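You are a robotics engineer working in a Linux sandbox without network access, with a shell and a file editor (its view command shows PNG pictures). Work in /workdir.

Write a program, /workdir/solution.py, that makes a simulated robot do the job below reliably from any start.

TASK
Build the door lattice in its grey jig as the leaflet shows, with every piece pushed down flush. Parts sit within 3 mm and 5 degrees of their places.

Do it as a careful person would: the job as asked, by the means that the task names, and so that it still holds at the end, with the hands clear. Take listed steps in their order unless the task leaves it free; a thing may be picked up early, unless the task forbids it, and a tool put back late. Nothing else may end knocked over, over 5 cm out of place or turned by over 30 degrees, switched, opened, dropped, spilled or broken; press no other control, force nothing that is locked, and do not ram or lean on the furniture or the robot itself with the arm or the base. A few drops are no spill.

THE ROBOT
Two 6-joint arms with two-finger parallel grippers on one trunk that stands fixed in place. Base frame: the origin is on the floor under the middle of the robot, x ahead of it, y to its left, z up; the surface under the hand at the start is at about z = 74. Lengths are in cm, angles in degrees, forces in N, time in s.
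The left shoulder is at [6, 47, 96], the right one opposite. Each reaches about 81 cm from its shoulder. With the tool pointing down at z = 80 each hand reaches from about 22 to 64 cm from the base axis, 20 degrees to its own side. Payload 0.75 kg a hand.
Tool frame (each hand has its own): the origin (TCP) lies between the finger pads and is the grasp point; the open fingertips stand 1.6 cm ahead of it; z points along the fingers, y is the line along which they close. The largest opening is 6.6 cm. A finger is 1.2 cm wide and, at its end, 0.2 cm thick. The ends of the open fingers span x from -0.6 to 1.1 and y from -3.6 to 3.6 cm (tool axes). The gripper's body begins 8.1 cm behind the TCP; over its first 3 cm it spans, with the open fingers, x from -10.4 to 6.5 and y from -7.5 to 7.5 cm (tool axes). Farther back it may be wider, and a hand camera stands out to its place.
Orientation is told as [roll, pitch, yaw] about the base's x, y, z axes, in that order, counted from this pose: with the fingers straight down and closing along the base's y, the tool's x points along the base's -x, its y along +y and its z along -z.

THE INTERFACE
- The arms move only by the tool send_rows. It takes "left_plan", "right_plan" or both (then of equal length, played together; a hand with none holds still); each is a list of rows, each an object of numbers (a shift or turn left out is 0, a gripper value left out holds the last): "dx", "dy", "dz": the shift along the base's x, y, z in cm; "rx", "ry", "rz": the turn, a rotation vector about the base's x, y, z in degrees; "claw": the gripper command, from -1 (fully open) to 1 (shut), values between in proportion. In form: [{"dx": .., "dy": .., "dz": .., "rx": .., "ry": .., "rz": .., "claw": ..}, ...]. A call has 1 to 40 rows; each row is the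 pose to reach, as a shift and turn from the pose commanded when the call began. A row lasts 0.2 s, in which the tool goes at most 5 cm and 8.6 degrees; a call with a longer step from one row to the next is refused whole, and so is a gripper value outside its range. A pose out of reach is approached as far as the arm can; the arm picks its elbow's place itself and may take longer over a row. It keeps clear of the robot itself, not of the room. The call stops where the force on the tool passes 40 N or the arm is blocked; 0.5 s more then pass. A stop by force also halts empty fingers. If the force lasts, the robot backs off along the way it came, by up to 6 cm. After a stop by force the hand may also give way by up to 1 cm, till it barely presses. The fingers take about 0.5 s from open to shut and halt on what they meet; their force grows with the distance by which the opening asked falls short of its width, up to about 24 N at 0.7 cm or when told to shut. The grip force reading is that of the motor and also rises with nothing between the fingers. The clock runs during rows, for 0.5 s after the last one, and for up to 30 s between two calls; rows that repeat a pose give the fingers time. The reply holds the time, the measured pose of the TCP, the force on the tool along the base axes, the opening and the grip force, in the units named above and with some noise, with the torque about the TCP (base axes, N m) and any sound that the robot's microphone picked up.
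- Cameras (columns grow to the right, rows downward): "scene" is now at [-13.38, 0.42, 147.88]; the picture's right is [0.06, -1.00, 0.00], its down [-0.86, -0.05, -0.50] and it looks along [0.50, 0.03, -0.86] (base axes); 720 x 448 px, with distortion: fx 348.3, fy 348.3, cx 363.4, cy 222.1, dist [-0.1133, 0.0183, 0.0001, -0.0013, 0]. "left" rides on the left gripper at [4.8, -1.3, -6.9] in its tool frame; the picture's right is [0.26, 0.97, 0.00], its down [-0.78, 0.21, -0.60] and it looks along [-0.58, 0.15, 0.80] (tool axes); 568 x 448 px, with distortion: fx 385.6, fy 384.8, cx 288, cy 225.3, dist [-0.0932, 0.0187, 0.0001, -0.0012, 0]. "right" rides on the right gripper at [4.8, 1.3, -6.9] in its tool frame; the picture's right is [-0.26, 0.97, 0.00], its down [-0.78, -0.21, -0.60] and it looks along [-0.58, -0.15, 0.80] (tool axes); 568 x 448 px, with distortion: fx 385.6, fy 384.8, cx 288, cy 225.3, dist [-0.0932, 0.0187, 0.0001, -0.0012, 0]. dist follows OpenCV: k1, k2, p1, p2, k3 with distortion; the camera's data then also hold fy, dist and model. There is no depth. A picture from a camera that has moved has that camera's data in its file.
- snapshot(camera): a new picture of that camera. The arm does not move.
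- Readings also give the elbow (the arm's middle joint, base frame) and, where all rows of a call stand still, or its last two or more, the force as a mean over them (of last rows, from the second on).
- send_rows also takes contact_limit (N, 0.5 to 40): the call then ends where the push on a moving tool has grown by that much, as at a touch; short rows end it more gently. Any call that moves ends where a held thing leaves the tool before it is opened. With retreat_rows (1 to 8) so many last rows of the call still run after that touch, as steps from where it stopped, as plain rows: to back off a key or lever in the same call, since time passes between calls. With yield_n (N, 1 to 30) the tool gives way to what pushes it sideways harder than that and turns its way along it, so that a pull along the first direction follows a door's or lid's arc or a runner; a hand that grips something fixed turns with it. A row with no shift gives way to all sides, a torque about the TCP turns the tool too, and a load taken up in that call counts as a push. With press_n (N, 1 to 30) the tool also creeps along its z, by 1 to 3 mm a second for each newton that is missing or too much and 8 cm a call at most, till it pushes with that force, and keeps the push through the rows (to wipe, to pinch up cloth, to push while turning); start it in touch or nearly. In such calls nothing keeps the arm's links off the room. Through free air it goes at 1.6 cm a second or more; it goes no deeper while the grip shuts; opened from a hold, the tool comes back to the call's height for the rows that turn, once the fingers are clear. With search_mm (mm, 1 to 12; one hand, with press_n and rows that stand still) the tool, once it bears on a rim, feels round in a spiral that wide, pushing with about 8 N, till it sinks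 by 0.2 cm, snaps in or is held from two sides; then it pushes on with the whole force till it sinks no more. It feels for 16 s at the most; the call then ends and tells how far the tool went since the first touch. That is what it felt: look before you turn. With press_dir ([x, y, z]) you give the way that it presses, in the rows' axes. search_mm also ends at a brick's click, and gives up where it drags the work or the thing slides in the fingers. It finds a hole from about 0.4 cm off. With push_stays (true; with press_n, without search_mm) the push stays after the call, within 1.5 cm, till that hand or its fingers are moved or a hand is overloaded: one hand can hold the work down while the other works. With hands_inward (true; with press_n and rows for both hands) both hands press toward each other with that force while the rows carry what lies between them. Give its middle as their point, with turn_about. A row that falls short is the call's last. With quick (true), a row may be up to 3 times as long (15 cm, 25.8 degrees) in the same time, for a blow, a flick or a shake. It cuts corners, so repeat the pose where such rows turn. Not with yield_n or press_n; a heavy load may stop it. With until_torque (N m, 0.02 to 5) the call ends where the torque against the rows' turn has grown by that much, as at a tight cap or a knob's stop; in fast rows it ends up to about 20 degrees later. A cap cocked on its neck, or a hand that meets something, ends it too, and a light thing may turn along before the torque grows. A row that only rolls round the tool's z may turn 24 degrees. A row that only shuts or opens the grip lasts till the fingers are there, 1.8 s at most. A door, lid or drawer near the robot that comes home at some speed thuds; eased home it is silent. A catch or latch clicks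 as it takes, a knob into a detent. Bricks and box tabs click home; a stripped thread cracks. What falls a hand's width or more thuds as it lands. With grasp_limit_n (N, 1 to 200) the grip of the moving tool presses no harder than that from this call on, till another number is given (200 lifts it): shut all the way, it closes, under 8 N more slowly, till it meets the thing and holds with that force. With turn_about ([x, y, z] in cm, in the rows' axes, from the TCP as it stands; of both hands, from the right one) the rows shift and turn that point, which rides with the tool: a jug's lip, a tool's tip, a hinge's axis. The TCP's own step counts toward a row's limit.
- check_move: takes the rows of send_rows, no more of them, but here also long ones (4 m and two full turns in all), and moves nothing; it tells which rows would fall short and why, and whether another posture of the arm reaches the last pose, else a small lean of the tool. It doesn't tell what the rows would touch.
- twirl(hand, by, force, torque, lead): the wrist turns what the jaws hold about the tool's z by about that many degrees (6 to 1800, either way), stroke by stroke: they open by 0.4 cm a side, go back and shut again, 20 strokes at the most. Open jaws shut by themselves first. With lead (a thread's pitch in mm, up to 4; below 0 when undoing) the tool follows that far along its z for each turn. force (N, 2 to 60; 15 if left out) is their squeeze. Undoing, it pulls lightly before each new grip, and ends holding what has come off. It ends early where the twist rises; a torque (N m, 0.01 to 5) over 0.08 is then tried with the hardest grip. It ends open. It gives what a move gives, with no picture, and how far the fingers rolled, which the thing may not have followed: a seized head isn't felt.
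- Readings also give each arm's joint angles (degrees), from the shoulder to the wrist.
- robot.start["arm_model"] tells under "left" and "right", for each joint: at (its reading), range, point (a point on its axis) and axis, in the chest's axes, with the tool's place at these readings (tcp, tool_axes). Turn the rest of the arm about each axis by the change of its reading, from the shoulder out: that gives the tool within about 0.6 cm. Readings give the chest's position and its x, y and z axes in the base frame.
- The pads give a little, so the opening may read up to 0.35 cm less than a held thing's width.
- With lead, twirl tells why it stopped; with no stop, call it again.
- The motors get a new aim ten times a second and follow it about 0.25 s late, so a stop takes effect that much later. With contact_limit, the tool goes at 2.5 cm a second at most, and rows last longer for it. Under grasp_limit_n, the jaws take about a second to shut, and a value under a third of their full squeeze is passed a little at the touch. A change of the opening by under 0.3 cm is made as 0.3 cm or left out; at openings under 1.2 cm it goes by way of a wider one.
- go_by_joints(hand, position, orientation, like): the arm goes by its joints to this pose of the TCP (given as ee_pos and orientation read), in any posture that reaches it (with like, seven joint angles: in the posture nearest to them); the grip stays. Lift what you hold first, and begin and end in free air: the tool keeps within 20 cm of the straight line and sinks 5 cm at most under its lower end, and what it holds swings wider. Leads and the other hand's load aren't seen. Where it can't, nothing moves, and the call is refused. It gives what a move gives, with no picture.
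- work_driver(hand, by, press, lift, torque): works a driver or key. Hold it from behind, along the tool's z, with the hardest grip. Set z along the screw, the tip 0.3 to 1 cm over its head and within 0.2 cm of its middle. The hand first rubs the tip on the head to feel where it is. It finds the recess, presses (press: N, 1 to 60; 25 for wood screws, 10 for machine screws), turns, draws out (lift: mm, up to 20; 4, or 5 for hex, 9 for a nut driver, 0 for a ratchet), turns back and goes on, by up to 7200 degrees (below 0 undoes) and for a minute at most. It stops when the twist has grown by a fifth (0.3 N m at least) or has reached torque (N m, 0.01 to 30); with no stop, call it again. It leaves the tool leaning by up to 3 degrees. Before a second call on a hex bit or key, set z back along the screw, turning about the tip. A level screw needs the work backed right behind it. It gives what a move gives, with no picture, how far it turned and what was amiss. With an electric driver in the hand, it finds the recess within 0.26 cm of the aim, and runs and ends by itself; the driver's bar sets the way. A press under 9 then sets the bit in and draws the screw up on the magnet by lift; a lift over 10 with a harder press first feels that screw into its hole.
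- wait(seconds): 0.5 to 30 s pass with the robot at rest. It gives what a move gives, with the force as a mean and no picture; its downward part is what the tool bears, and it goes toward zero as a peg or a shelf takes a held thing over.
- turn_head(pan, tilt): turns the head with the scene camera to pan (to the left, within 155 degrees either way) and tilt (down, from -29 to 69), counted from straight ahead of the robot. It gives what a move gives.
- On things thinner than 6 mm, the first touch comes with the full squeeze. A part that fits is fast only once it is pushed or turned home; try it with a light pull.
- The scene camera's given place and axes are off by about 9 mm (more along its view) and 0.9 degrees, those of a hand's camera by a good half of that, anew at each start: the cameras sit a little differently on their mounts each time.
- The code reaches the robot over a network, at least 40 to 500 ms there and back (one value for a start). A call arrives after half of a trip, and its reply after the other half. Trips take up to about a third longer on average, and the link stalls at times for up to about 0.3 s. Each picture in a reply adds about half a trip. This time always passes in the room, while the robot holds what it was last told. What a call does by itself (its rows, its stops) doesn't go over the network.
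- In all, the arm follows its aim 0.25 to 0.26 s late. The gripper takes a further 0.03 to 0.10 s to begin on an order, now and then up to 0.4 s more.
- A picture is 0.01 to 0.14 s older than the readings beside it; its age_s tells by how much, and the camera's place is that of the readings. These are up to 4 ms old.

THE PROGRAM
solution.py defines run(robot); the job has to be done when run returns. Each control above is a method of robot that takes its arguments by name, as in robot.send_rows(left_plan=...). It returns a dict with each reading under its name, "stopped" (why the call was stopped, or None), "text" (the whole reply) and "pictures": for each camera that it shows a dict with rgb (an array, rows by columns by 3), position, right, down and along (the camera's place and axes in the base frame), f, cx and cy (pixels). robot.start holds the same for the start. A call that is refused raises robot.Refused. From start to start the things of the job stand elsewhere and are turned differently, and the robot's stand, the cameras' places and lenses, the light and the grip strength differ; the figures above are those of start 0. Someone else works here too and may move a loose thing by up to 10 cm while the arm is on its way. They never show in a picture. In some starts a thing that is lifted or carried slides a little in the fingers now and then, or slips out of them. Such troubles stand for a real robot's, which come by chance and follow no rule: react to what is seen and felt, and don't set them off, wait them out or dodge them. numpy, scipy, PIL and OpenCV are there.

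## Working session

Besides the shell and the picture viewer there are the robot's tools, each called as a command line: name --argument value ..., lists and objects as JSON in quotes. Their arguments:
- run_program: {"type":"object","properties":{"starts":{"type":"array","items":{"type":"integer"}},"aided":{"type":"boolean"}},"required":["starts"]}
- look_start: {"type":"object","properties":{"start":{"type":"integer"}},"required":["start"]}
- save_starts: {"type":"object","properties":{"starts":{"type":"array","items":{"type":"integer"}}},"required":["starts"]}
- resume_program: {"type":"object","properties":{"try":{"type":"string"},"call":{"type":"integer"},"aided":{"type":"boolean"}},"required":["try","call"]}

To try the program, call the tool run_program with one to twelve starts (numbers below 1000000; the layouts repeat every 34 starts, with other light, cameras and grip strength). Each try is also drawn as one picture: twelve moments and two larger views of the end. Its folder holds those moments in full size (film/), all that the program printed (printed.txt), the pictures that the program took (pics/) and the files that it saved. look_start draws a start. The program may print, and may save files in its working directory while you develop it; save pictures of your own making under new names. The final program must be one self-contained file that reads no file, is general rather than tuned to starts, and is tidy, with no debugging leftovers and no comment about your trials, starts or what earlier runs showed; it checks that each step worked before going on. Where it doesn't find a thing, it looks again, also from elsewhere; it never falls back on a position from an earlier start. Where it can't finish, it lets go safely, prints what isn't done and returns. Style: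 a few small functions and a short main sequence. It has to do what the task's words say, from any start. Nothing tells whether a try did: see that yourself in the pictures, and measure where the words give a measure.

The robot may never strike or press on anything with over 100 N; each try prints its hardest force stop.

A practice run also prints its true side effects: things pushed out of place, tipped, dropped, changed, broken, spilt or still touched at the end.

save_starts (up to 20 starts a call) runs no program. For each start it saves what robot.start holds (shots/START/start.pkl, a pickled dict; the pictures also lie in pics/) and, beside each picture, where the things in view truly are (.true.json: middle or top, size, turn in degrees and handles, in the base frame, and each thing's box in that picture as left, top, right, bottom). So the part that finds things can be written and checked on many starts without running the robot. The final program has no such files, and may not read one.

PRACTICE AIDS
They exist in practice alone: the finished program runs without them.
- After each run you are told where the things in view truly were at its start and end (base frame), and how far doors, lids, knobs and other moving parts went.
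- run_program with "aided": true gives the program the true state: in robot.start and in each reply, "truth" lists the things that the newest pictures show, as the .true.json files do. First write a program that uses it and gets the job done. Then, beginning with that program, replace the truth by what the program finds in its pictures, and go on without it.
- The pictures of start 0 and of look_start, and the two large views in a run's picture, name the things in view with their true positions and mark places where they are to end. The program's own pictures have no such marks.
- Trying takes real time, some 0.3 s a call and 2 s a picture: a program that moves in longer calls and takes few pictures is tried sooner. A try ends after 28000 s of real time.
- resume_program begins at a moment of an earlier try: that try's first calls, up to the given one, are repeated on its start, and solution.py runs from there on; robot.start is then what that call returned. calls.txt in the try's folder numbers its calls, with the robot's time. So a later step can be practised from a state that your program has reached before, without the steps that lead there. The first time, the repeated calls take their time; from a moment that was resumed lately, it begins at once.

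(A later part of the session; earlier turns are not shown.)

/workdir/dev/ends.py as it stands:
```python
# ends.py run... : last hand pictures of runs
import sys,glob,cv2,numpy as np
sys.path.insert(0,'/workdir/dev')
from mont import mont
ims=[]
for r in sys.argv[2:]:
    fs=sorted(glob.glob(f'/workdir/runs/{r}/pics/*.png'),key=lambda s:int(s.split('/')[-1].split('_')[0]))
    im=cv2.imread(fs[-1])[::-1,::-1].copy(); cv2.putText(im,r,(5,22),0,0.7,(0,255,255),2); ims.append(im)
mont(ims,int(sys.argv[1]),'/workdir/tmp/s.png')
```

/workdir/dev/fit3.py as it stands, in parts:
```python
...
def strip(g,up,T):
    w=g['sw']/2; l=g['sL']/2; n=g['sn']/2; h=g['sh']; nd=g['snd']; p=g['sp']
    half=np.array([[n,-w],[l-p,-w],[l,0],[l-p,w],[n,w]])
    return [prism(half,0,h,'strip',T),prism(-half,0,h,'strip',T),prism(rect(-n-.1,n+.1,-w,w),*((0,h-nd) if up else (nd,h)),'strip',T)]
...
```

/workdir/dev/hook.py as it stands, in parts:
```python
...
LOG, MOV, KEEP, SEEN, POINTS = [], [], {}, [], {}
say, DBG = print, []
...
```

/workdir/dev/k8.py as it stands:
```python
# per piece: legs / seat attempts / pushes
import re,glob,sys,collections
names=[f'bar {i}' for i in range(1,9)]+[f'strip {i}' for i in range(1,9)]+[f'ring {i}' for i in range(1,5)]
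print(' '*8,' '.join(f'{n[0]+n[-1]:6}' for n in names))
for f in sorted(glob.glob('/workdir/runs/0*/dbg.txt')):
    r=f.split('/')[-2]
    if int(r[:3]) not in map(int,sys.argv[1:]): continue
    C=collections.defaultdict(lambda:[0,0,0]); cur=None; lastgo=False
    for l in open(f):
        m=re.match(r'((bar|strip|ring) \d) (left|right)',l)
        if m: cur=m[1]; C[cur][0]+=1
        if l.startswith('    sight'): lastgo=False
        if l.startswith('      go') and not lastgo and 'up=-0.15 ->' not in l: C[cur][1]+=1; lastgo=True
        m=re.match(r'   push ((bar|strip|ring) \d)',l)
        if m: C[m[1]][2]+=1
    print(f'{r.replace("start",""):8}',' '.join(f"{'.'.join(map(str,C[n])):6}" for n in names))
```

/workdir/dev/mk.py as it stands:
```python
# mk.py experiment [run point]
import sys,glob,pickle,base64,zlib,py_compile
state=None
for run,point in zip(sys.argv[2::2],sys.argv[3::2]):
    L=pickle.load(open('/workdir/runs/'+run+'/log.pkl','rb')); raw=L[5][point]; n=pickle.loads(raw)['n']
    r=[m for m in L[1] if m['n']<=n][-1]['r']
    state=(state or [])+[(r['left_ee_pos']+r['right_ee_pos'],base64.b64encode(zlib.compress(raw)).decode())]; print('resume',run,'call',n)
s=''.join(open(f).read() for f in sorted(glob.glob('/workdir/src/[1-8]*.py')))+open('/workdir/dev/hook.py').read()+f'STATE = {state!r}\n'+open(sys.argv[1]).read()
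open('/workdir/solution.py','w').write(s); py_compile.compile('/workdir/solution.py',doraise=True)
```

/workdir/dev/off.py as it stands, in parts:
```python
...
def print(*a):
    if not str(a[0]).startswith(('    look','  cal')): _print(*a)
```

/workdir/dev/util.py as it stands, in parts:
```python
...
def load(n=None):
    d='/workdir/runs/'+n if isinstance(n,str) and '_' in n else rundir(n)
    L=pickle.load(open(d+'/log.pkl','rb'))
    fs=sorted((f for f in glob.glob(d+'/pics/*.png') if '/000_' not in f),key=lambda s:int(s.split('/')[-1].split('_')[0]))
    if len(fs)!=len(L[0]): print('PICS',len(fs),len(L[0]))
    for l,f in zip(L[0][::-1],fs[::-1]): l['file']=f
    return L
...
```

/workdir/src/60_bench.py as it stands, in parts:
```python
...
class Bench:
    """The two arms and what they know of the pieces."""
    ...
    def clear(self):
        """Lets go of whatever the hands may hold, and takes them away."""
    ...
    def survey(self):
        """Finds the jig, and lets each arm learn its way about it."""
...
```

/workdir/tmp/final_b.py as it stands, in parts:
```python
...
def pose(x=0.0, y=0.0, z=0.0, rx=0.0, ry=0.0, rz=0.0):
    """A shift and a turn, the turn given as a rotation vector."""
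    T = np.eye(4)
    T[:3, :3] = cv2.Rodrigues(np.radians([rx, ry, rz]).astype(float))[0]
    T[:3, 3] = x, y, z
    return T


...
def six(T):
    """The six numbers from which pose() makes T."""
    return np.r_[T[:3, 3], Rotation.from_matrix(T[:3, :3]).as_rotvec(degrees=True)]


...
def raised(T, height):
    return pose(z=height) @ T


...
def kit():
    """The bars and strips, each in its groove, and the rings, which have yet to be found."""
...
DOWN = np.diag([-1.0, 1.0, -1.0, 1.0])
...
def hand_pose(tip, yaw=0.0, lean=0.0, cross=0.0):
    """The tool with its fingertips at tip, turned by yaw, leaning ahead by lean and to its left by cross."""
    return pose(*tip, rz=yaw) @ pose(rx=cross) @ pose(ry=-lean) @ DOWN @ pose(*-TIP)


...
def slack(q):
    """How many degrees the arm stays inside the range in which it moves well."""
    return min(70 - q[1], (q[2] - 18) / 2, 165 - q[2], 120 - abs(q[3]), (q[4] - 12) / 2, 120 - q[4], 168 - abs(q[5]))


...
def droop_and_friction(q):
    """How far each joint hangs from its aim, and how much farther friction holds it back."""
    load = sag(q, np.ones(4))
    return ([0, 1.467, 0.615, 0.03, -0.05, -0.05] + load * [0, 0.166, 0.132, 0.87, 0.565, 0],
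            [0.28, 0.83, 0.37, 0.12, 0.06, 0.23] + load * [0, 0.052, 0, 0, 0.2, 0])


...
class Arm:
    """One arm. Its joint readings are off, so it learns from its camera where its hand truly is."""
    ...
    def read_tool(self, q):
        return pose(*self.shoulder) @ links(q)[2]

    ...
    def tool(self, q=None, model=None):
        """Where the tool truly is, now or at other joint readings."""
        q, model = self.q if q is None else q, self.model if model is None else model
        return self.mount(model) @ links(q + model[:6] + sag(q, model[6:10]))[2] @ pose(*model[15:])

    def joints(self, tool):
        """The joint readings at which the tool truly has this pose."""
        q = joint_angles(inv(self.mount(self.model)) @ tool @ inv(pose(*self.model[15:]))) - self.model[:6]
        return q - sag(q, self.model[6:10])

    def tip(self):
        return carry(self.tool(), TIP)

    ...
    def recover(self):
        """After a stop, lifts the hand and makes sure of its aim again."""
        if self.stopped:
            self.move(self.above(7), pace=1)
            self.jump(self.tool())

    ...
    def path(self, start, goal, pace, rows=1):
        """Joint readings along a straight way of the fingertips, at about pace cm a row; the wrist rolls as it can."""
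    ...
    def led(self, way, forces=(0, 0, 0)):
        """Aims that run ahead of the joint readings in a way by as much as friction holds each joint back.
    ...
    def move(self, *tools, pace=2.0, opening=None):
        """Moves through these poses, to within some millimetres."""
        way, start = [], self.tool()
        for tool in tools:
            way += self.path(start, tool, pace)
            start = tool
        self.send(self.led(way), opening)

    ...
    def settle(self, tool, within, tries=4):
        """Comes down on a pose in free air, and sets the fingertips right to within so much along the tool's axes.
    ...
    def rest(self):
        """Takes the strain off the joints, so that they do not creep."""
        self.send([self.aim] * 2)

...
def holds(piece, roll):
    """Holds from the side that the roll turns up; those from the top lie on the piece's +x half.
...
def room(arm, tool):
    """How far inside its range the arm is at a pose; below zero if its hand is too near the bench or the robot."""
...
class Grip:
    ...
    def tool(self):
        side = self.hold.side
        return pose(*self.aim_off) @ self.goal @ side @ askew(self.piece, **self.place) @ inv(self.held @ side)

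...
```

```bash
cd /workdir && python3 dev/ends.py 5 $(ls runs | grep ^052); python3 dev/k8.py 52; for r in 106 73 83; do python3 dev/k3.py 052_start$r 'ring 3' 9 | cut -c1-620; done; grep 'SAYS\|STOP' runs/052*/dbg.txt | cut -c6-230
```

```text
         b1     b2     b3     b4     b5     b6     b7     b8     s1     s2     s3     s4     s5     s6     s7     s8     r1     r2     r3     r4    
052_103  2.1.0  2.1.0  1.1.0  1.1.0  2.3.5  1.2.1  2.2.2  2.2.1  1.1.3  1.2.2  2.2.2  1.1.1  2.1.1  1.1.4  1.1.1  1.1.3  1.1.0  1.1.0  1.1.0  1.1.0 
052_106  2.1.0  2.1.0  1.1.0  1.1.0  3.4.14 1.2.1  2.2.2  2.2.1  1.2.4  1.2.1  2.1.1  1.1.3  2.1.1  1.1.1  1.1.1  1.1.1  1.1.0  1.1.1  1.0.0  0.0.0 
052_109  4.3.0  2.1.0  1.1.0  1.1.0  4.3.10 1.2.1  2.2.0  2.2.1  1.2.2  2.6.1  2.1.1  3.3.1  2.1.1  1.1.1  1.1.3  3.7.1  1.1.0  1.1.0  1.1.0  1.1.0 
052_112  3.2.0  2.1.0  1.1.0  1.1.0  1.2.4  1.2.1  2.2.1  2.2.1  1.1.3  1.1.3  2.1.1  1.1.1  2.1.1  1.1.2  1.1.1  1.1.1  1.1.0  1.1.0  2.4.0  1.1.0 
052_113  2.1.0  2.1.0  1.1.0  1.1.0  2.2.5  1.2.1  2.2.1  2.2.1  2.1.1  1.1.2  2.1.1  1.1.1  2.1.1  1.1.2  1.1.1  1.1.1  1.1.0  1.1.0  2.4.0  1.1.0 
052_115  2.1.0  2.1.0  1.1.0  1.1.0  1.2.3  1.2.1  2.2.2  3.2.1  1.1.3  2.4.1  2.1.1  1.1.1  2.1.1  1.1.2  1.1.3  1.1.1  1.1.0  1.1.0  1.1.0  1.1.0 
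052_120  2.1.0  2.1.0  1.1.0  1.1.0  1.2.6  1.2.1  2.2.1  2.2.1  1.1.1  2.2.2  2.1.3  1.1.1  2.1.2  1.1.1  1.1.1  1.1.1  1.1.0  1.1.1  2.1.0  1.1.0 
052_121  2.1.0  2.1.0  1.1.0  1.1.0  1.3.4  2.4.1  2.2.1  2.2.1  1.1.1  1.3.1  3.2.3  1.1.2  2.1.1  1.1.1  1.2.1  2.4.1  1.1.0  1.1.0  1.1.0  1.1.0 
052_73   3.1.0  3.2.0  1.1.0  1.1.0  3.4.17 1.2.2  2.2.2  3.2.1  1.1.4  3.7.2  3.5.4  1.1.1  2.1.1  1.1.1  1.1.1  1.1.1  1.1.0  1.1.0  6.1.0  1.1.0 
052_83   2.1.0  2.1.0  1.1.0  1.1.0  1.2.5  1.2.1  2.2.1  2.2.1  1.1.1  1.2.4  2.1.1  1.2.2  2.1.4  1.1.4  1.1.1  1.1.1  1.1.0  1.1.0  3.1.0  1.1.0 
== 052_start106 ring 3
 M129 0.0(-0.1,-35.2,-0.97 y0 p1 r1) k0.87 k0.9 M130 0.98(18.8,-33.7,-1.29 y12 p-0 r-0)
right (0, 0, 0, 90, 34) ->0.,-6.6 c3.4: M131 1.0(18.9,-33.7,-1.30 y12 p0 r-0) g0.0 T: is not in the fingers M132 0.0(19.8,-35.1,0.47 y-79 p-1 r-5) k0.89 k0.89 M133 1.0(23.7,-39.5,-1.28 y13 p0 r0) T:no hand reaches ring 3 M134 1.0(23.7,-39.5,-1.30 y12 p-0 r-0) T:no hand reaches ring 3 M135 1.0(23.7,-39.5,-1.28 y13 p0 r0) T:no hand reaches ring 3 M136 0.99(10.2,0.0,-0.09 y90 p0 r-0) M137 1.0(3.3,0.0,-0.09 y90 p-0 r-1) M138 1.0(-3.3,0.0,-0.08 y90 p0 r-2) M139 0.99(-10.2,0.0,-0.08 y90 p0 r4) M140 1.0(0.0,10.2,-0.08 y0 
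== 052_start73 ring 3
 M190 0.0(0.2,-35.1,-0.82 y5 p-4 r-1) k0.72 k0.87 M191 0.99(21.7,-36.6,-1.35 y23 p-0 r0)
right (0, 0.0, -1.3, 90, 34) ->0.,-6.6 c8.7: M192 0.99(21.9,-36.4,-1.34 y23 p0 r0) g0.0 T: is not in the fingers M193 1.0(21.7,-36.6,-1.35 y-67 p-0 r-0)
right (0, 0.0, 1.3, -90, 34) ->0.,-6.6 c8.7: M194 0.99(21.8,-36.4,-1.34 y-67 p-0 r0) !!STOP 1923 stopped in row 7 (right hand): the force on the tool passed its limit at 40 N (the readings are from T: right arm was stopped M195 1.0(21.7,-36.6,-1.33 y113 p0 r0)
right (0, 0.0, 1.3, -90, 34) ->0.,-6.6 c9.0: M196 0.99(21.8,-36.5,-1.33 y113 p0 r0) g0.0 T: is not in the fingers M197 1.0(21.7,-36.6,-1.32 y113 p0 r0)
right (0, 0.0, -1.3, 90, 34) ->0.,-6.6 c8.9: M198 1.0(21.8,-36.4,-1.33 y113 p0 r0) g0.0 T: is not in the fingers M199 1.0(10.2,-0.0,-0.14 y90 p0 r-0) M200 1.0(3.3,-0.0,-0.09 y90 p-0 r-3) M201 1.0(-3.3,0.0,-0.10 y90 p-0 r-1) M202 0.99(-10.2,0.0,-0.07 y90 p0 r6) M203 0.99(0.1,10.2,-0.10 y-0 p-0 r2) M204 0.99(0.0,3.3,-0.08 y-0 p-0 r-0) M205 1.0(0.0,-3.3,-0.07 y0 p-0 r1) M206 1.0(0.0,-10.2,-0.06 y-0 p-0 r-1) M207 1.0(6.6,6.6,-0.12 y45 p0 r-1) M208 1.0(6.6,-6.6,-0.08 y-45 p0 r0) M209 1.0(-6.6,6.6,-0.11 y135 p-0 r0) M210
right (0, 0, 0, 90, 41) ->-20.,0. c9.4: M218 0.99(21.9,-36.5,-1.35 y-67 p-0 r-0) g4.9 S219 0.96(-20.4,0.3,3.35 y46 p-0 r1)
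right (0, 0, 0, 90, 10) ->0.,-6.6 c1.0: M220 0.99(-20.0,0.0,-1.30 y45 p0 r0) g4.9 S221 0.79(-0.1,-6.9,2.59 y-45 p0 r-0) S222 0.88(0.0,-6.6,0.49 y-45 p0 r-0) M223 1.0(0.0,-6.7,-0.10 y-45 p0 r0)
== 052_start83 ring 3
 M113 0.0(0.1,-35.0,-0.86 y-3 p-3 r-2) k0.81 k0.86 M114 0.98(20.5,-37.7,-1.28 y-58 p0 r0)
right (0, 0.0, 1.3, -90, 41) ->0.,-6.6 c9.6: M115 0.96(20.5,-37.7,-1.29 y-58 p0 r0) g4.9 S116 0.97(-0.3,-6.4,2.60 y135 p0 r9) S117 1.0(-25.3,-8.1,3.18 y0 p1 r0) !!SAYS 1334 right hand out of reach, approached as far as the arm can: row 36 (row 36: the arm would meet the ot !!SAYS 1335 right hand out of reach, approached as far as the arm can: row 1 (row 1: the arm would meet the othe T: right arm was stopped !!SAYS 1336 right hand out of reach, approached as far as the arm can: row 1 (row 1: the arm would meet the 
right (0, 0, 0, 90, 20) ->0.,-6.6 c1.8: M119 1.0(-24.2,-4.7,-1.28 y3 p0 r0) g0.0 T: is not in the fingers M120 1.0(-24.2,-4.7,-1.27 y3 p-0 r-0)
right (0, 0, 0, -90, 20) ->0.,-6.6 c1.7: M121 1.0(-24.2,-4.6,-1.28 y3 p0 r-0) g4.9 S122 0.87(-0.3,-7.0,2.52 y135 p-0 r0) S123 0.93(0.0,-6.6,0.89 y135 p-0 r0) M124 0.98(0.0,-6.6,-0.09 y135 p-0 r-0)
052_start103/dbg.txt:   STOP 1101 stopped in row 4 (right hand): the force on the tool passed its limit at 42 N (the readings are from after the stop); the commanded pose is now the measured one
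052_start109/dbg.txt:   STOP 425 stopped in row 6 (left hand): the held thing left the tool; the commanded pose is now the measured one
052_start109/dbg.txt:   SAYS 1239 right hand out of reach, approached as far as the arm can: row 1 (row 1: joint 2 at its end (1 is at the shoulder); short by 1.2 cm and 1.0 degrees)
052_start73/dbg.txt:   STOP 74 stopped in row 6 (right hand): the held thing left the tool; the commanded pose is now the measured one
052_start73/dbg.txt:   STOP 171 stopped in row 5 (right hand): the force on the tool passed its limit at 40 N (the readings are from after the stop); the commanded pose is now the measured one
052_start73/dbg.txt:   SAYS 1397 left hand out of reach, approached as far as the arm can: row 3 (row 3: joint 2 at its end (1 is at the shoulder); short by 0.4 cm and 0.0 degrees)
052_start73/dbg.txt:   STOP 1923 stopped in row 7 (right hand): the force on the tool passed its limit at 40 N (the readings are from after the stop); the commanded pose is now the measured one
052_start83/dbg.txt:   STOP 1126 stopped in row 4 (left hand): the force on the tool passed its limit at 40 N (the readings are from after the stop); the commanded pose is now the measured one
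052_start83/dbg.txt:   SAYS 1334 right hand out of reach, approached as far as the arm can: row 36 (row 36: the arm would meet the other arm; short by 0.9 cm and 1.0 degrees)
052_start83/dbg.txt:   SAYS 1335 right hand out of reach, approached as far as the arm can: row 1 (row 1: the arm would meet the other arm; short by 3.1 cm and 2.0 degrees)
052_start83/dbg.txt:   SAYS 1336 right hand out of reach, approached as far as the arm can: row 1 (row 1: the arm would meet the other arm; short by 0.6 cm and 1.0 degrees)
052_start83/dbg.txt:   SAYS 1337 right hand out of reach, approached as far as the arm can: row 1 (row 1: the arm would meet the other arm; short by 0.8 cm and 1.0 degrees)
052_start83/dbg.txt:   SAYS 1338 right hand out of reach, approached as far as the arm can: row 1 (row 1: the arm would meet the other arm; short by 0.5 cm and 1.0 degrees)
```

View /workdir/tmp/s.png

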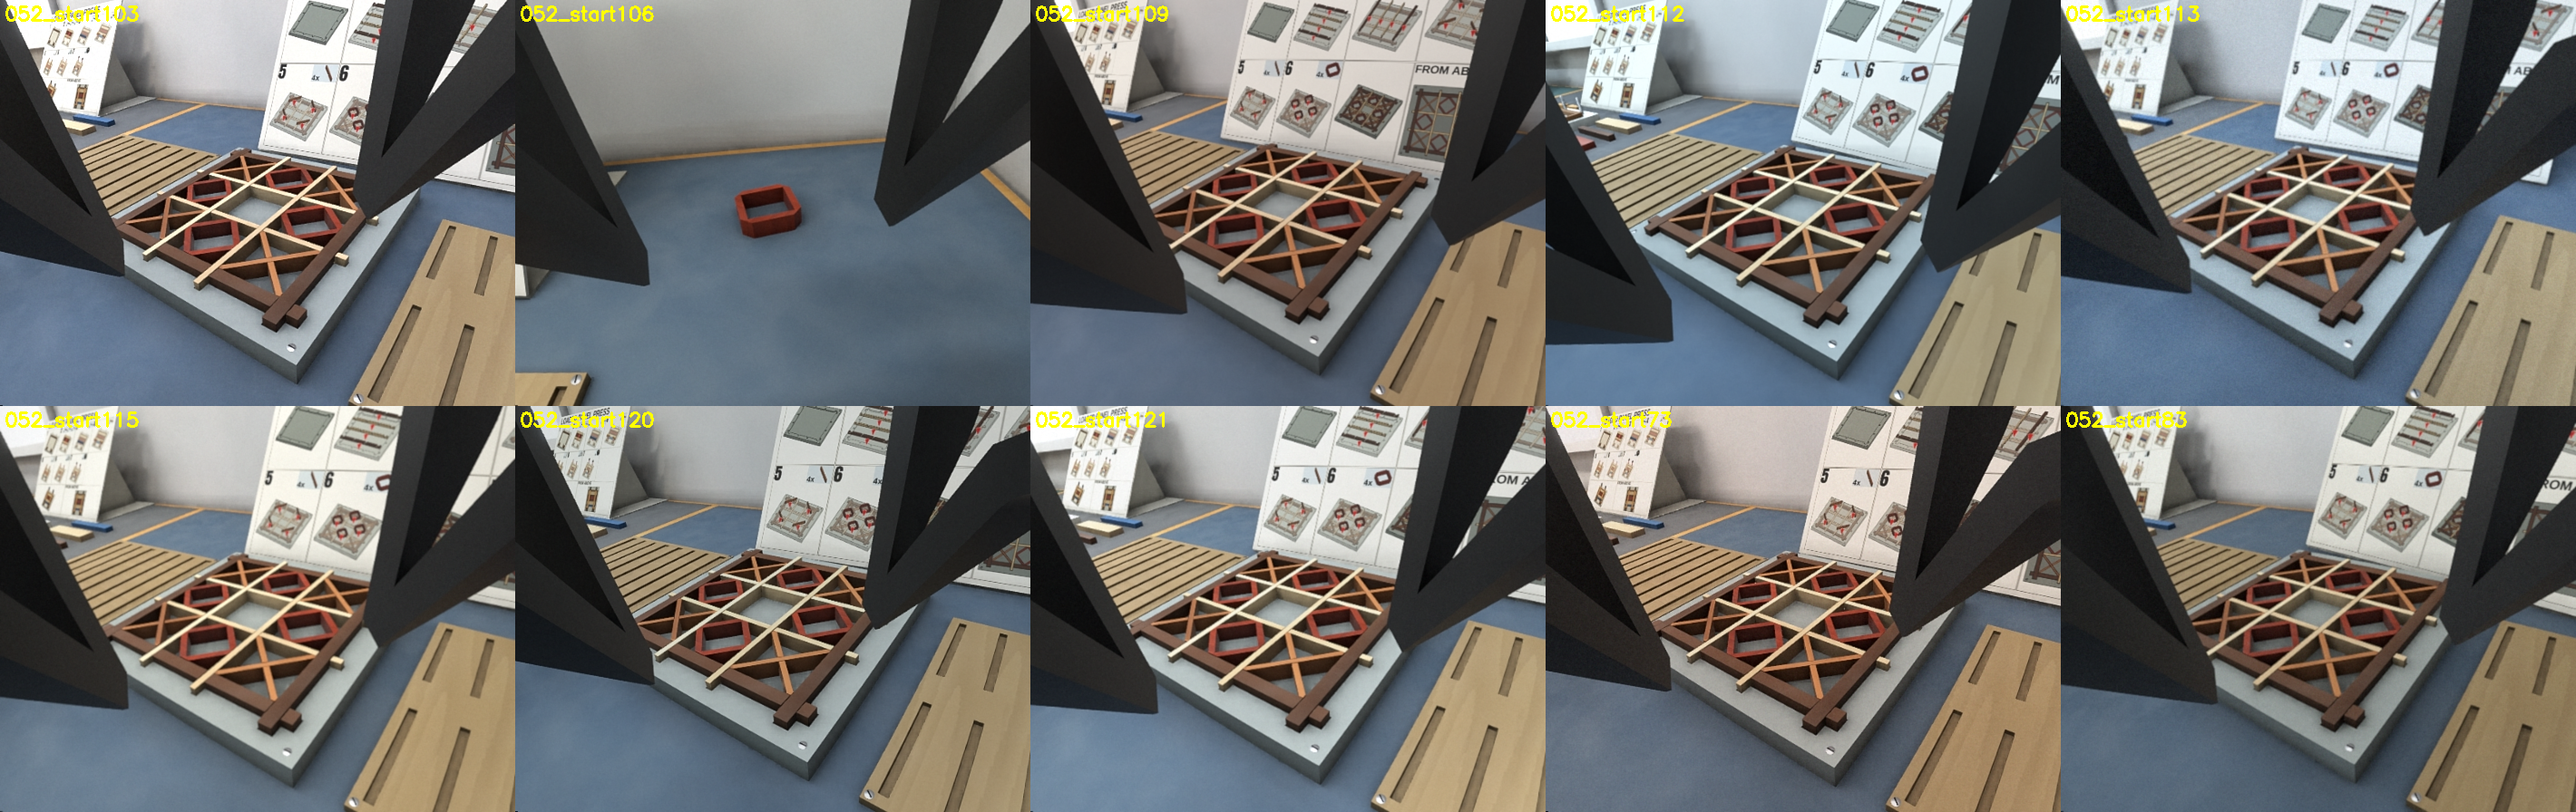

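```bash
cd /workdir && awk '/^ring 3 right/{c++} c>=1' runs/052_start73/dbg.txt | grep -v '#\|measure bar\|measure strip' | cut -c1-150 | head -64; echo ======; awk '/^ring 3 right/{c++} c>=1' runs/052_start83/dbg.txt | grep -v '#' | cut -c1-150 | head -48; echo =====;  awk '/^ring 3 right/{c++} c>=1' runs/052_start106/dbg.txt | grep -v '#' | cut -c1-150 | head -8
```

```text
ring 3 right (0, 0.0, -1.3, 90, 34) [ 0.  -6.6 -0.1] 8.7
    look right [-0. -0.  0.  0. -0.  0.]
    measure ring 3 0.99 [ 0.24  0.05  0.   -0.11 -0.15 -0.11] [ 21.86 -36.44  -1.34   0.1   -0.07  22.69]
      settle [0.27 0.04 0.53]
      settle [-0.08 -0.03 -0.38]
      settle [ 0.01 -0.06 -0.1 ]
      gripped 0.0 [ 1.96  0.24  1.32 -0.66  2.16  0.56]
ring 3: ring 3 is not in the fingers
    look left [ 0.02 -0.03 -0.01 -0.11 -0.11  0.  ]
    look right [-0.04  0.    0.01 -0.01 -0.1  -0.07]
    measure ring 3 1.0 [-0.2  -0.24 -0.45 -0.1   0.04 -0.14] [ 21.67 -36.59  -1.35  -0.07   0.09 -67.38]
ring 3 right (0, 0.0, 1.3, -90, 34) [ 0.  -6.6 -0.1] 8.7
    look right [-0.  0.  0.  0. -0.  0.]
    measure ring 3 0.99 [-0.08  0.2   0.01  0.12  0.    0.04] [ 21.83 -36.44  -1.34   0.04   0.03 -67.34]
      settle [ 0.33 -0.03  0.36]
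      settle [-0.09  0.14 -0.27]
      settle [-0.18 -0.13 -0.2 ]
      settle [ 0.01  0.07 -0.05]
   STOP 1923 stopped in row 7 (right hand): the force on the tool passed its limit at 40 N (the readings are from after the stop); the commanded pose 
ring 3: the right arm was stopped
    look left [ 0.02 -0.03  0.02 -0.1  -0.12  0.01]
    look right [-0.03  0.01  0.01 -0.02 -0.09 -0.06]
    measure ring 3 1.0 [ 0.18  0.96 -0.43  0.06 -0.1  -0.21] [ 21.67 -36.58  -1.33   0.14  -0.01 112.7 ]
ring 3 right (0, 0.0, 1.3, -90, 34) [ 0.  -6.6 -0.1] 9.0
    look right [ 0.  0.  0.  0.  0. -0.]
    measure ring 3 0.99 [ 0.07 -0.19  0.   -0.03  0.   -0.05] [ 21.82 -36.45  -1.33   0.11  -0.04 112.66]
      settle [-0.03  0.03 -0.18]
      gripped 0.0 [ 0.98  0.06  0.84 -0.49  1.04  0.41]
ring 3: ring 3 is not in the fingers
    look left [ 0.02 -0.01  0.02 -0.14 -0.11  0.01]
    look right [-0.05  0.01  0.02 -0.03 -0.13 -0.07]
    measure ring 3 1.0 [ 0.01  0.2  -0.42  0.09 -0.07 -0.13] [ 21.66 -36.59  -1.32   0.13   0.04 112.59]
ring 3 right (0, 0.0, -1.3, 90, 34) [ 0.  -6.6 -0.1] 8.9
    look right [ 0.  0. -0. -0. -0.  0.]
    measure ring 3 1.0 [ 0.08 -0.2  -0.   -0.08 -0.02  0.07] [ 21.81 -36.43  -1.33   0.1   -0.05 112.66]
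      settle [ 0.05 -0.09 -0.02]
      gripped 0.0 [ 1.74  0.31  1.33 -0.59  1.74  0.46]
ring 3: ring 3 is not in the fingers
    look left [-0.01 -0.06  0.03 -0.14 -0.05  0.01]
    look right [ 0.1   0.03 -0.01 -0.09 -0.03 -0.03]
    measure ring 1 1.0 [ 0.   -0.01  0.02 -0.24 -0.08  0.07] [ 6.61 -0.01 -0.08 -0.2  -0.17 45.07]
    measure ring 2 1.0 [ 0.02 -0.   -0.01 -0.21  0.    0.18] [ 0.02  6.61 -0.11 -0.2  -0.08 45.18]
    look left [ 0.   -0.    0.01 -0.19 -0.01  0.05]
    look right [-0.04  0.    0.01 -0.02 -0.09 -0.07]
    measure ring 3 1.0 [-0.25 -0.18 -0.46 -0.14  0.13 -0.07] [ 21.68 -36.58  -1.36  -0.05   0.2  -67.38]
ring 3 right (0, 0, 0, 90, 41) [-20.    0.   -1.3] 9.4
    look right [ 0.  0. -0.  0.  0.  0.]
    measure ring 3 0.99 [-0.06  0.2   0.01  0.13 -0.06  0.  ] [ 21.85 -36.45  -1.35   0.02   0.07 -67.38]
      settle [0.2  0.12 0.1 ]
      settle [-0.23 -0.06 -0.45]
      settle [ 0.   -0.1   0.12]
      gripped 4.9 [ 0.17  0.18 -0.01 -0.34  0.18 -0.16]
POINT ring 3 held 1984
    look left [-0.01 -0.02  0.02 -0.1  -0.07 -0.07]
    look right [ 0. -0. -0. -0. -0.  0.]
    sight ring 3 0.96 [-0.35  0.   -0.04 -0.43 -0.54 -0.27] [-20.38   0.29   3.35   0.57   0.34  45.6 ]
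      settle [ 0.   -0.02  0.09]
      go up=-0.15 -> [ 0.03 -0.01  0.    0.14 -0.14  0.06] 0.0
ring 3 right (0, 0, 0, 90, 10) [ 0.  -6.6 -0.1] 1.0
    look right [0.08 0.07 0.03 0.07 0.03 0.12]
    measure ring 3 0.99 [ 0.01  0.04 -0.    0.07 -0.12  0.24] [-20.03   0.04  -1.3    0.11  -0.09  45.24]
      settle [0.04 0.07 0.02]
      gripped 4.9 [-0.35  0.13 -0.31 -0.17 -0.72 -0.13]
POINT ring 3 held+ 2004
======
ring 3 right (0, 0.0, 1.3, -90, 41) [ 0.  -6.6 -0.1] 9.6
    look right [ 0.    0.03  0.01 -0.05 -0.01  0.03]
    measure ring 3 0.96 [ 0.03  0.01 -0.    0.07 -0.14 -0.16] [ 20.52 -37.74  -1.29   0.19  -0.44 -58.19]
      settle [-0.16  0.17 -0.3 ]
      settle [0.16 0.12 0.24]
      settle [-0.11  0.06 -0.05]
      gripped 4.9 [-0.17  0.02 -0.13 -0.09 -0.21  0.2 ]
POINT ring 3 held 1312
    look left [ 0.02  0.07 -0.05  0.05  0.04  0.07]
    look right [ 0.01  0.05 -0.03 -0.07 -0.24 -0.16]
    sight ring 3 0.97 [ 0.04  0.    0.01 -0.04  9.    0.31] [ -0.34  -6.39   2.6    4.73  10.75 134.6 ]
    look left [-0.01  0.02 -0.    0.09  0.08  0.  ]
    look right [ 0.02  0.01 -0.01  0.04  0.    0.02]
    sight ring 3 1.0 [ 0.01  0.02  0.09 -0.35 -0.21  0.19] [-25.33  -8.08   3.18   0.4   -0.7    0.36]
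      settle [-6.1  -8.99  0.08]
      settle [-5.69 -8.32  0.68]
   SAYS 1334 right hand out of reach, approached as far as the arm can: row 36 (row 36: the arm would meet the other arm; short by 0.9 cm and 1.0 degr
   SAYS 1335 right hand out of reach, approached as far as the arm can: row 1 (row 1: the arm would meet the other arm; short by 3.1 cm and 2.0 degree
ring 3: the right arm was stopped
   SAYS 1336 right hand out of reach, approached as far as the arm can: row 1 (row 1: the arm would meet the other arm; short by 0.6 cm and 1.0 degree
   SAYS 1337 right hand out of reach, approached as far as the arm can: row 1 (row 1: the arm would meet the other arm; short by 0.8 cm and 1.0 degree
   SAYS 1338 right hand out of reach, approached as far as the arm can: row 1 (row 1: the arm would meet the other arm; short by 0.5 cm and 1.0 degree
    look left [-0.    0.04  0.04  0.07  0.09 -0.02]
    look right [ 0.03  0.   -0.04  0.07 -0.1  -0.03]
    measure ring 3 1.0 [-0.22  0.52 -0.37  0.06 -0.08  3.33] [-24.21  -4.67  -1.27   0.06  -0.08   3.41]
ring 3 right (0, 0, 0, 90, 20) [ 0.  -6.6 -0.1] 1.8
    look right [ 0.05  0.   -0.05  0.05 -0.06 -0.02]
    measure ring 3 1.0 [-0.01  0.02 -0.01  0.1  -0.11 -0.06] [-24.22  -4.65  -1.28   0.17  -0.19   3.35]
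      settle [0.38 0.31 1.85]
      settle [0.16 0.04 0.69]
      settle [0.17 0.17 0.71]
      settle [0.16 0.12 0.27]
      gripped 0.0 [ 0.75  0.4   1.48  0.71 -2.07 -1.18]
ring 3: ring 3 is not in the fingers
    look left [-0.01  0.05  0.04  0.13  0.02 -0.05]
    look right [ 0.01  0.02  0.01  0.07 -0.12 -0.03]
    measure ring 3 1.0 [-0.36 -0.03 -0.37 -0.07  0.01  0.95] [-24.2   -4.68  -1.27  -0.07   0.01   3.42]
ring 3 right (0, 0, 0, -90, 20) [ 0.  -6.6 -0.1] 1.7
    look right [ 0.06  0.02  0.01  0.07 -0.13 -0.01]
    measure ring 3 1.0 [ 0.    0.06 -0.01  0.04 -0.08 -0.16] [-24.2   -4.63  -1.28  -0.02  -0.07   3.26]
      settle [-0.04  0.01 -0.06]
      gripped 4.9 [-0.04  0.04 -0.   -0.02 -0.22 -0.07]
POINT ring 3 held+ 1376
    look left [-0.02  0.06 -0.01  0.    0.06  0.04]
    look right [ 0.02  0.05  0.01  0.08 -0.12 -0.03]
    sight ring 3 0.87 [-0.02  0.    0.04  0.15 -0.41 -0.11] [ -0.34  -6.97   2.52  -0.02   0.5  135.36]
      settle [0.05 0.04 0.08]
      go up=1.05 -> [-0.02  0.    1.09 -0.03 -0.01 -0.12] 1.09
=====
ring 3 right (0, 0, 0, 90, 34) [ 0.  -6.6 -0.1] 3.4
    look right [-0.02 -0.    0.01 -0.   -0.03 -0.02]
    measure ring 3 1.0 [ 0.03 -0.01 -0.    0.02 -0.18 -0.01] [ 18.86 -33.7   -1.3   -0.07  -0.15  12.21]
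      settle [ 0.08  0.15 -0.01]
      gripped 0.0 [-0.38 -0.04 -0.33  0.09 -0.78 -0.2 ]
ring 3: ring 3 is not in the fingers
    look left [ 0.01 -0.01 -0.08  0.04  0.02  0.05]
    look right [-0.01  0.    0.    0.   -0.03 -0.06]
```

```bash
cd /workdir && cat > dev/t14.py <<'E'
exec(open('/workdir/dev/util.py').read())
run=sys.argv[1]; L=load(run); S=pickle.loads(L[5][sys.argv[2]]); a=Arm.__new__(Arm); vars(a).update(S['arms'][int(sys.argv[3])])
C={int(l.split()[0]):l.strip() for l in open(f'/workdir/runs/{run}/calls.txt') if l[:1].isdigit() or l.strip()[:1].isdigit()}
for m in L[1]:
    if int(sys.argv[4])<=m['n']<=int(sys.argv[5]):
        r=m['r']; print(m['n'],r['clock'],r[a.side+'_ee_pos'],r[a.side+'_wrist_force'],r[a.side+'_grip_width'],C.get(m['n'],'')[:110])
E
python3 dev/t14.py 052_start73 'ring 2 done' 1 1896 1926; ls runs/052_start73; grep -n 'POINT ring\|# 19[0-9] ' runs/052_start73/dbg.txt
```

```text
1896 3391.9 [69.39, -40.25, 82.55] [-14.5, -1.9, 0.3] 6.6 1896 3391.9 s send_rows
1897 3392.9 [69.4, -40.24, 82.54] [-8.4, -1.9, 1.7] 6.6 1897 3392.9 s send_rows
1899 3395.2 [76.17, -40.42, 78.7] [-13.6, -0.1, 3.8] 6.6 1899 3395.2 s send_rows
1900 3397.1 [76.44, -40.3, 78.58] [-10.9, 0.0, 4.7] 6.6 1900 3397.1 s send_rows
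1901 3399.4 [76.1, -40.36, 77.67] [-18.5, -0.8, 3.5] 6.6 1901 3399.4 s send_rows
1902 3401.4 [76.19, -40.39, 77.95] [-19.9, -0.7, 4.0] 6.6 1902 3401.4 s send_rows
1903 3403.4 [76.9, -40.28, 79.03] [-22.2, -0.1, 9.8] 6.6 1903 3403.4 s send_rows
1904 3405.4 [76.99, -40.21, 79.0] [-10.7, -1.0, 7.6] 0.0 1904 3405.4 s send_rows
1905 3406.8 [76.87, -40.26, 78.93] [-29.9, -1.8, 8.7] 0.59 1905 3406.8 s send_rows
1906 3411.2 [36.76, -38.77, 95.97] [7.1, 0.1, -0.4] 0.59 1906 3411.2 s send_rows
1907 3412.4 [36.65, -38.8, 95.97] [6.0, 0.6, 0.2] 0.59 1907 3412.4 s send_rows
1908 3415.0 [60.57, -41.2, 87.15] [-9.3, -0.9, 0.6] 6.58 1908 3415.0 s send_rows
1909 3418.4 [60.71, -41.2, 87.19] [-7.8, 0.4, 1.6] 6.58 1909 3418.4 s send_rows
1910 3419.4 [60.73, -41.2, 87.2] [-7.0, 0.2, 0.3] 6.58 1910 3419.4 s send_rows
1912 3420.7 [60.75, -41.2, 87.2] [-6.9, 0.1, 0.7] 6.58 1912 3420.7 s send_rows
1914 3426.4 [60.85, -41.22, 87.21] [-5.8, 0.5, 1.2] 6.58 1914 3426.4 s send_rows
1915 3428.0 [69.17, -40.15, 82.58] [-15.7, -2.4, 0.1] 6.58 1915 3428.0 s send_rows
1916 3428.9 [69.27, -40.14, 82.7] [-16.7, -2.0, 0.3] 6.58 1916 3428.9 s send_rows
1918 3431.3 [76.24, -40.3, 78.67] [-10.7, 0.5, 2.0] 6.58 1918 3431.3 s send_rows
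1919 3433.1 [76.46, -40.36, 78.41] [1.9, -0.4, 2.8] 6.58 1919 3433.1 s send_rows
1920 3435.3 [76.06, -40.2, 77.78] [-18.3, -0.9, 3.4] 6.58 1920 3435.3 s send_rows
1921 3437.1 [75.98, -40.46, 77.85] [-18.5, -0.4, 2.7] 6.58 1921 3437.1 s send_rows
1922 3439.1 [76.16, -40.25, 78.0] [-18.5, -2.2, 4.0] 6.58 1922 3439.1 s send_rows
1923 3441.2 [76.89, -40.26, 79.39] [-14.8, -0.1, 1.2] 6.58 1923 3441.2 s send_rows
1924 3442.4 [76.91, -40.26, 79.43] [-8.1, -0.3, 0.6] 6.58 1924 3442.4 s send_rows
1925 3444.4 [77.46, -40.17, 87.0] [4.1, -0.9, -4.3] 6.58 1925 3444.4 s send_rows
1926 3445.2 [77.32, -40.2, 86.09] [0.4, -0.1, 2.5] 6.58 1926 3445.2 s go_by_joints
calls.txt
dbg.txt
film
film.png
log.pkl
pics
printed.txt
solution.py
1407:POINT ring 1 held 1806
1424:POINT ring 1 done 1829
1443:POINT ring 2 held 1853
1462:POINT ring 2 done 1878
1466:      # 190 call 1884
1474:      # 191 call 1894
1478:      # 192 call 1898
1487:      # 193 call 1913
1491:      # 194 call 1917
1501:      # 195 call 1934
1505:      # 196 call 1938
1512:      # 197 call 1951
1516:      # 198 call 1955
1523:      # 199 call 1968
1570:POINT ring 3 held 1984
1583:POINT ring 3 held+ 2004
1604:POINT ring 3 done 2032
1623:POINT ring 4 held 2056
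1647:POINT ring 4 done 2087
```

```bash
cd /workdir && cat > dev/t15.py <<'E'
exec(open('/workdir/dev/util.py').read())
L=load('052_start73'); S=pickle.loads(L[5]['ring 2 done']); a=Arm.__new__(Arm); vars(a).update(S['arms'][1]); print(a.model)
p=kit()[18]; p.at=pose(21.86,-36.44,-1.34,0,0,22.69)
for h in holds(p,0):
    if h.key==(0,0.0,-1.3,90,34):
        for t in p.turns:
            g=p.at@t@h.tool
            if room(a,g)>-5 and slack(a.joints(g))>-5:
                print('grasp',six(g@DOWN),a.joints(g),room(a,g))
                for q in a.path(raised(g,1.3),g,0.2): print('  ',q,a.read_tool(q)[:3,3],a.tool(q)[:3,3])
                a.q=a.joints(raised(g,1.3)); d,f=droop_and_friction(a.q); a.aim=a.q-d+f*[0,1,1,0,0,0]; a.strain=np.zeros(6)
                for q in a.led(a.path(raised(g,1.3),g,0.2)): print(' aim',q,a.read_tool(q)[:3,3])
print(L[3]['arm_model']['right']['range'])
E
python3 dev/t15.py
```

```text
[-1.32 -0.22  0.18  1.02  2.49  1.58 -0.01  0.08  0.01 -0.03  1.38 -1.02 -0.07  0.29  0.16  0.02  0.02 -0.01  0.19  0.39  0.04]
grasp [ 20.11 -37.17   0.17   6.73 -33.55  22.02] [  2.61  69.62  35.85  15.5   40.5  -30.92] 0.3763886588775307
   [  2.61  68.33  36.28  15.24  41.33 -30.56] [ 76.18 -40.33  77.87] [ 20.11 -37.17   1.28]
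   [  2.61  68.54  36.22  15.28  41.19 -30.62] [ 76.18 -40.33  77.68] [ 20.11 -37.17   1.1 ]
   [  2.61  68.75  36.16  15.33  41.04 -30.68] [ 76.18 -40.33  77.5 ] [ 20.11 -37.17   0.91]
   [  2.61  68.97  36.09  15.37  40.91 -30.74] [ 76.18 -40.33  77.31] [ 20.11 -37.17   0.73]
   [  2.61  69.18  36.02  15.41  40.77 -30.8 ] [ 76.18 -40.33  77.12] [ 20.11 -37.17   0.54]
   [  2.61  69.4   35.94  15.46  40.64 -30.86] [ 76.18 -40.33  76.94] [ 20.11 -37.17   0.36]
   [  2.61  69.62  35.85  15.5   40.5  -30.92] [ 76.18 -40.34  76.75] [ 20.11 -37.17   0.17]
 aim [  2.6   67.66  35.56  15.44  41.01 -30.74] [ 76.77 -40.29  79.28]
 aim [  2.6   67.87  35.25  15.48  40.86 -30.8 ] [ 76.87 -40.29  79.27]
 aim [  2.59  68.08  35.19  15.53  40.72 -30.86] [ 76.88 -40.3   79.08]
 aim [  2.58  68.3   35.12  15.57  40.58 -30.92] [ 76.88 -40.31  78.9 ]
 aim [  2.57  68.51  35.05  15.62  40.45 -30.98] [ 76.89 -40.32  78.71]
 aim [  2.57  68.73  34.97  15.66  40.31 -31.04] [ 76.89 -40.33  78.52]
 aim [  2.56  68.96  34.88  15.7   40.18 -31.1 ] [ 76.89 -40.34  78.34]
[[-175.0, 175.0], [-104.0, 70.0], [0.0, 0.0], [2.0, 178.0], [-175.0, 175.0], [-105.0, 126.0], [-175.0, 175.0]]
```

```bash
cd /workdir && cat > dev/e19.py <<'E'
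def main(robot):
    b = Bench(robot); b.survey(); a = b.arms[1]
    def show(tag): say(tag, 'aim', a.aim[1:5], 'q', a.q[1:5], 'd', (a.q - a.aim)[1:3], 'tip', a.tip(), MOV[-1]['r']['right_wrist_force'])
    for lean, x in ((34, 20.6), (41, 22.4)):
        g = hand_pose((x, -47, -1.2), -3, lean)
        say('lean', lean, a.joints(g), a.model[:3])
        a.move(raised(g, 6), raised(g, 3), opening=6.4)
        for rep in range(2):
            try:
                a.recover(); a.move(raised(g, 3)); a.settle(raised(g, 1.6), 0.2); show('settled')
                if rep == 0:
                    for z in np.arange(1.3, -0.3, -0.3):
                        a.move(raised(g, z), pace=0.15); show(f'z {z - 1.2:.1f}')
                else:
                    a.move(g, pace=0.2); show('one go'); a.rest(); show('rest')
            except Trouble as t: show(str(t))
        a.recover()
    b.clear()
E
python3 dev/mk.py dev/e19.py
```

```text
(no output)
```

run_program --starts '[73,106]'

```text
start 73: the program ran to its end; ended at 115 s after 73 calls; force stops 0; side effects: none; picture: runs/053_start73/film.png
truly, at the start (base frame, cm): 
truly, at the end (base frame, cm): 
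4.   44.06 -1.72 34.8 ] d [0.72 0.92] tip [ 20.65 -47.     0.38] [-13.6, 0.2, 2.7]
z 0.1 aim [63.6  43.09 -1.64 34.33] q [64.19 44.2  -1.77 34.36] d [0.6  1.11] tip [ 20.65 -46.97   0.13] [-17.8, 0.5, 3.2]
z -0.2 aim [63.92 43.03 -1.65 34.37] q [64.61 43.88 -1.49 34.66] d [0.69 0.85] tip [ 20.57 -46.91  -0.22] [-11.7, 0.9, 2.2]
z -0.5 aim [64.26 43.41 -1.89 33.8 ] q [64.91 43.9  -1.65 34.14] d [0.66 0.48] tip [ 20.62 -46.98  -0.49] [-7.9, 0.0, 3.1]
z -0.8 aim [64.59 42.87 -1.89 33.55] q [65.15 43.86 -1.74 33.75] d [0.56 0.98] tip [ 20.67 -47.02  -0.67] [-12.9, 0.5, 3.7]
z -1.1 aim [64.93 42.78 -1.85 33.3 ] q [65.47 43.74 -1.81 33.34] d [0.53 0.97] tip [ 20.74 -47.05  -0.89] [-9.2, 1.4, 3.4]
z -1.4 aim [65.28 42.68 -1.66 33.37] q [66.1  43.34 -1.81 33.81] d [0.82 0.67] tip [ 20.56 -47.07  -1.48] [-18.4, 0.5, 2.6]
settled aim [63.28 43.14 -1.65 34.6 ] q [64.04 43.92 -1.43 35.08] d [0.77 0.78] tip [ 20.61 -46.91   0.36] [-17.8, 0.4, 3.8]
one go aim [65.05 42.75 -1.89 33.22] q [65.71 43.64 -1.69 33.8 ] d [0.66 0.89] tip [ 20.56 -47.05  -1.21] [-16.8, 0.7, 3.9]
rest aim [65.05 42.75 -1.89 33.22] q [65.76 43.54 -1.65 33.75] d [0.71 0.8 ] tip [ 20.6  -47.08  -1.19] [-10.3, 0.3, 3.3]
lean 41 [-2.06 66.63 45.02 -2.19 24.34 -0.14] [-1.34 -0.36  0.14]
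settled aim [64.07 44.72 -2.31 25.16] q [64.45 46.12 -2.87 24.96] d [0.38 1.4 ] tip [ 22.46 -47.09   0.56] [-10.9, 0.1, 4.2]
z 0.1 aim [64.42 44.62 -2.08 25.25] q [64.96 45.94 -1.73 25.14] d [0.54 1.32] tip [ 22.32 -46.94   0.01] [-15.9, 1.6, 2.8]
z -0.2 aim [64.77 44.51 -2.33 24.82] q [65.48 45.5  -1.71 25.06] d [0.71 0.99] tip [ 22.37 -46.96  -0.3 ] [-17.3, 0.6, 3.9]
z -0.5 aim [65.13 44.39 -2.33 24.44] q [65.72 45.37 -2.06 24.76] d [0.59 0.98] tip [ 22.44 -46.99  -0.42] [-10.3, 0.3, 2.7]
z -0.8 aim [65.49 44.26 -2.34 24.21] q [65.76 45.57 -2.16 24.11] d [0.27 1.31] tip [ 22.51 -47.    -0.46] [-5.2, -0.6, 3.5]
z -1.1 aim [65.86 44.11 -2.35 24.32] q [66.29 45.23 -2.45 24.21] d [0.44 1.12] tip [ 22.45 -47.03  -0.91] [-6.5, -0.5, 3.7]
z -1.4 aim [66.23 43.96 -2.11 24.03] q [66.57 45.36 -2.29 23.91] d [0.34 1.4 ] tip [ 22.38 -47.01  -1.27] [-11.6, 0.0, 4.0]
settled aim [64.07 44.72 -2.09 25.16] q [64.5  45.92 -2.05 25.34] d [0.43 1.2 ] tip [ 22.43 -46.94   0.55] [-10.8, 1.6, 3.6]
one go aim [65.98 44.06 -2.35 23.92] q [66.68 45.12 -2.37 24.15] d [0.7  1.05] tip [ 22.39 -47.03  -1.29] [-16.9, 1.3, 4.4]
rest aim [65.98 44.06 -2.35 23.92] q [66.76 44.99 -2.79 24.18] d [0.78 0.92] tip [ 22.41 -47.08  -1.31] [-16.9, 0.9, 4.5]

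start 106: the program ran to its end; ended at 140 s after 74 calls; force stops 0; side effects: none; picture: runs/053_start106/film.png
truly, at the start (base frame, cm): 
truly, at the end (base frame, cm): 
q [67.99 35.92 -0.95 42.2 ] d [0.64 0.94] tip [ 20.6  -47.02   0.45] [-16.8, 1.5, 3.6]
z 0.1 aim [67.67 34.91 -0.93 41.55] q [68.45 35.58 -0.93 42.17] d [0.78 0.67] tip [ 20.6  -47.04   0.12] [-17.6, 1.0, 3.4]
z -0.2 aim [68.   35.57 -1.07 41.3 ] q [68.87 36.15 -1.1  41.69] d [0.87 0.58] tip [ 20.35 -47.1   -0.71] [-11.7, -0.4, 3.3]
z -0.5 aim [68.34 34.74 -0.88 41.05] q [69.15 35.51 -0.84 41.35] d [0.81 0.77] tip [ 20.66 -46.86  -0.52] [-17.5, -0.3, 3.7]
z -0.8 aim [68.68 35.37 -1.12 40.82] q [69.24 36.12 -0.87 40.95] d [0.55 0.75] tip [ 20.46 -47.22  -0.98] [-7.3, 0.3, 2.7]
z -1.1 aim [69.03 34.51 -1.12 40.71] q [69.69 35.5  -1.16 41.12] d [0.66 0.99] tip [ 20.53 -46.99  -1.14] [-17.1, 0.4, 3.6]
z -1.4 aim [69.39 34.37 -0.88 40.37] q [70.21 34.94 -1.   41.16] d [0.82 0.57] tip [ 20.59 -46.97  -1.39] [-18.1, 0.8, 4.6]
settled aim [67.32 35.13 -0.96 41.96] q [67.73 36.42 -1.1  41.96] d [0.41 1.29] tip [ 20.55 -46.83   0.46] [-6.7, -0.4, 2.1]
one go aim [69.15 34.47 -0.88 40.51] q [69.58 35.72 -0.6  40.4 ] d [0.42 1.25] tip [ 20.7  -47.06  -1.  ] [-3.7, 0.5, 2.7]
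rest aim [69.15 34.47 -0.88 40.51] q [69.6  35.71 -0.59 40.39] d [0.45 1.24] tip [ 20.7  -47.07  -1.02] [-5.5, 1.8, 2.4]
lean 41 [-2.03 70.48 37.22 -1.25 31.4   2.46] [-0.8  -0.52  0.54]
settled aim [67.86 37.08 -1.16 32.14] q [68.61 37.69 -0.77 32.89] d [0.76 0.61] tip [ 22.42 -47.05   0.46] [-16.7, 1.6, 4.2]
z 0.1 aim [68.21 37.69 -1.39 31.91] q [68.72 38.38 -0.91 32.  ] d [0.5  0.69] tip [ 22.34 -46.95   0.03] [-3.5, -0.7, 2.8]
z -0.2 aim [68.57 36.81 -1.4  32.01] q [69.23 37.62 -1.25 32.46] d [0.65 0.81] tip [ 22.37 -46.96  -0.16] [-13.0, -0.4, 4.2]
z -0.5 aim [68.94 36.84 -1.36 31.48] q [69.61 37.51 -1.23 31.89] d [0.67 0.67] tip [ 22.45 -46.96  -0.43] [-11.0, 1.2, 4.1]
z -0.8 aim [69.31 36.5  -1.4  31.27] q [69.6  37.87 -1.54 30.95] d [0.29 1.37] tip [ 22.56 -47.03  -0.45] [-5.1, 0.8, 3.4]
z -1.1 aim [68.92 37.91 -1.18 30.57] q [69.85 38.46 -1.11 30.5 ] d [0.93 0.55] tip [ 22.33 -47.1   -1.09] [7.0, 0.6, 1.5]
z -1.4 aim [69.3  37.73 -1.42 30.37] q [69.91 38.98 -1.6  30.22] d [0.6  1.25] tip [ 22.15 -47.02  -1.49] [-1.5, 0.3, 1.4]
settled aim [67.86 37.08 -1.39 32.14] q [68.5  37.92 -1.82 32.61] d [0.64 0.84] tip [ 22.44 -47.08   0.51] [-13.5, -0.2, 4.0]
one go aim [69.05 37.85 -1.18 30.18] q [69.94 38.59 -1.18 29.98] d [0.89 0.74] tip [ 22.39 -47.08  -1.18] [0.9, 0.9, 0.8]
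rest aim [69.05 37.85 -1.18 30.18] q [69.93 38.65 -1.16 29.92] d [0.88 0.8 ] tip [ 22.38 -47.09  -1.2 ] [-3.9, 1.2, 2.2]
```

```bash
cd /workdir && cat > dev/e19.py <<'E'
def main(robot):
    b = Bench(robot); b.survey(); a = b.arms[1]
    def show(tag): say(tag, a.aim[1:3], 'd', (a.q - a.aim)[1:3], 'z %.2f' % a.tip()[2], MOV[-1]['r']['right_wrist_force'][::2])
    for lean in (34,):
        g = min((hand_pose((x, -49, -1.2), -3, lean) for x in np.arange(15, 30, 0.05)), key=lambda g: abs(a.joints(g)[1] - 69.9))
        say('lean', lean, g[:3, 3], a.model[:3])
        a.move(raised(g, 6), raised(g, 3), opening=6.4)
        for rep in range(3):
            try:
                a.recover(); a.move(raised(g, 3.5)); a.settle(raised(g, 2.2), 0.2); show('settled')
                if rep == 0:
                    for z in np.arange(1.9, -0.3, -0.3):
                        a.move(raised(g, z), pace=0.15); show(f'{z - 1.2:.1f}')
                else:
                    a.move(g, pace=0.2); show('one go'); a.rest(); show('rest')
            except Trouble as t: show(str(t))
        a.recover()
    b.clear()
E
python3 dev/mk.py dev/e19.py
```

```text
(no output)
```

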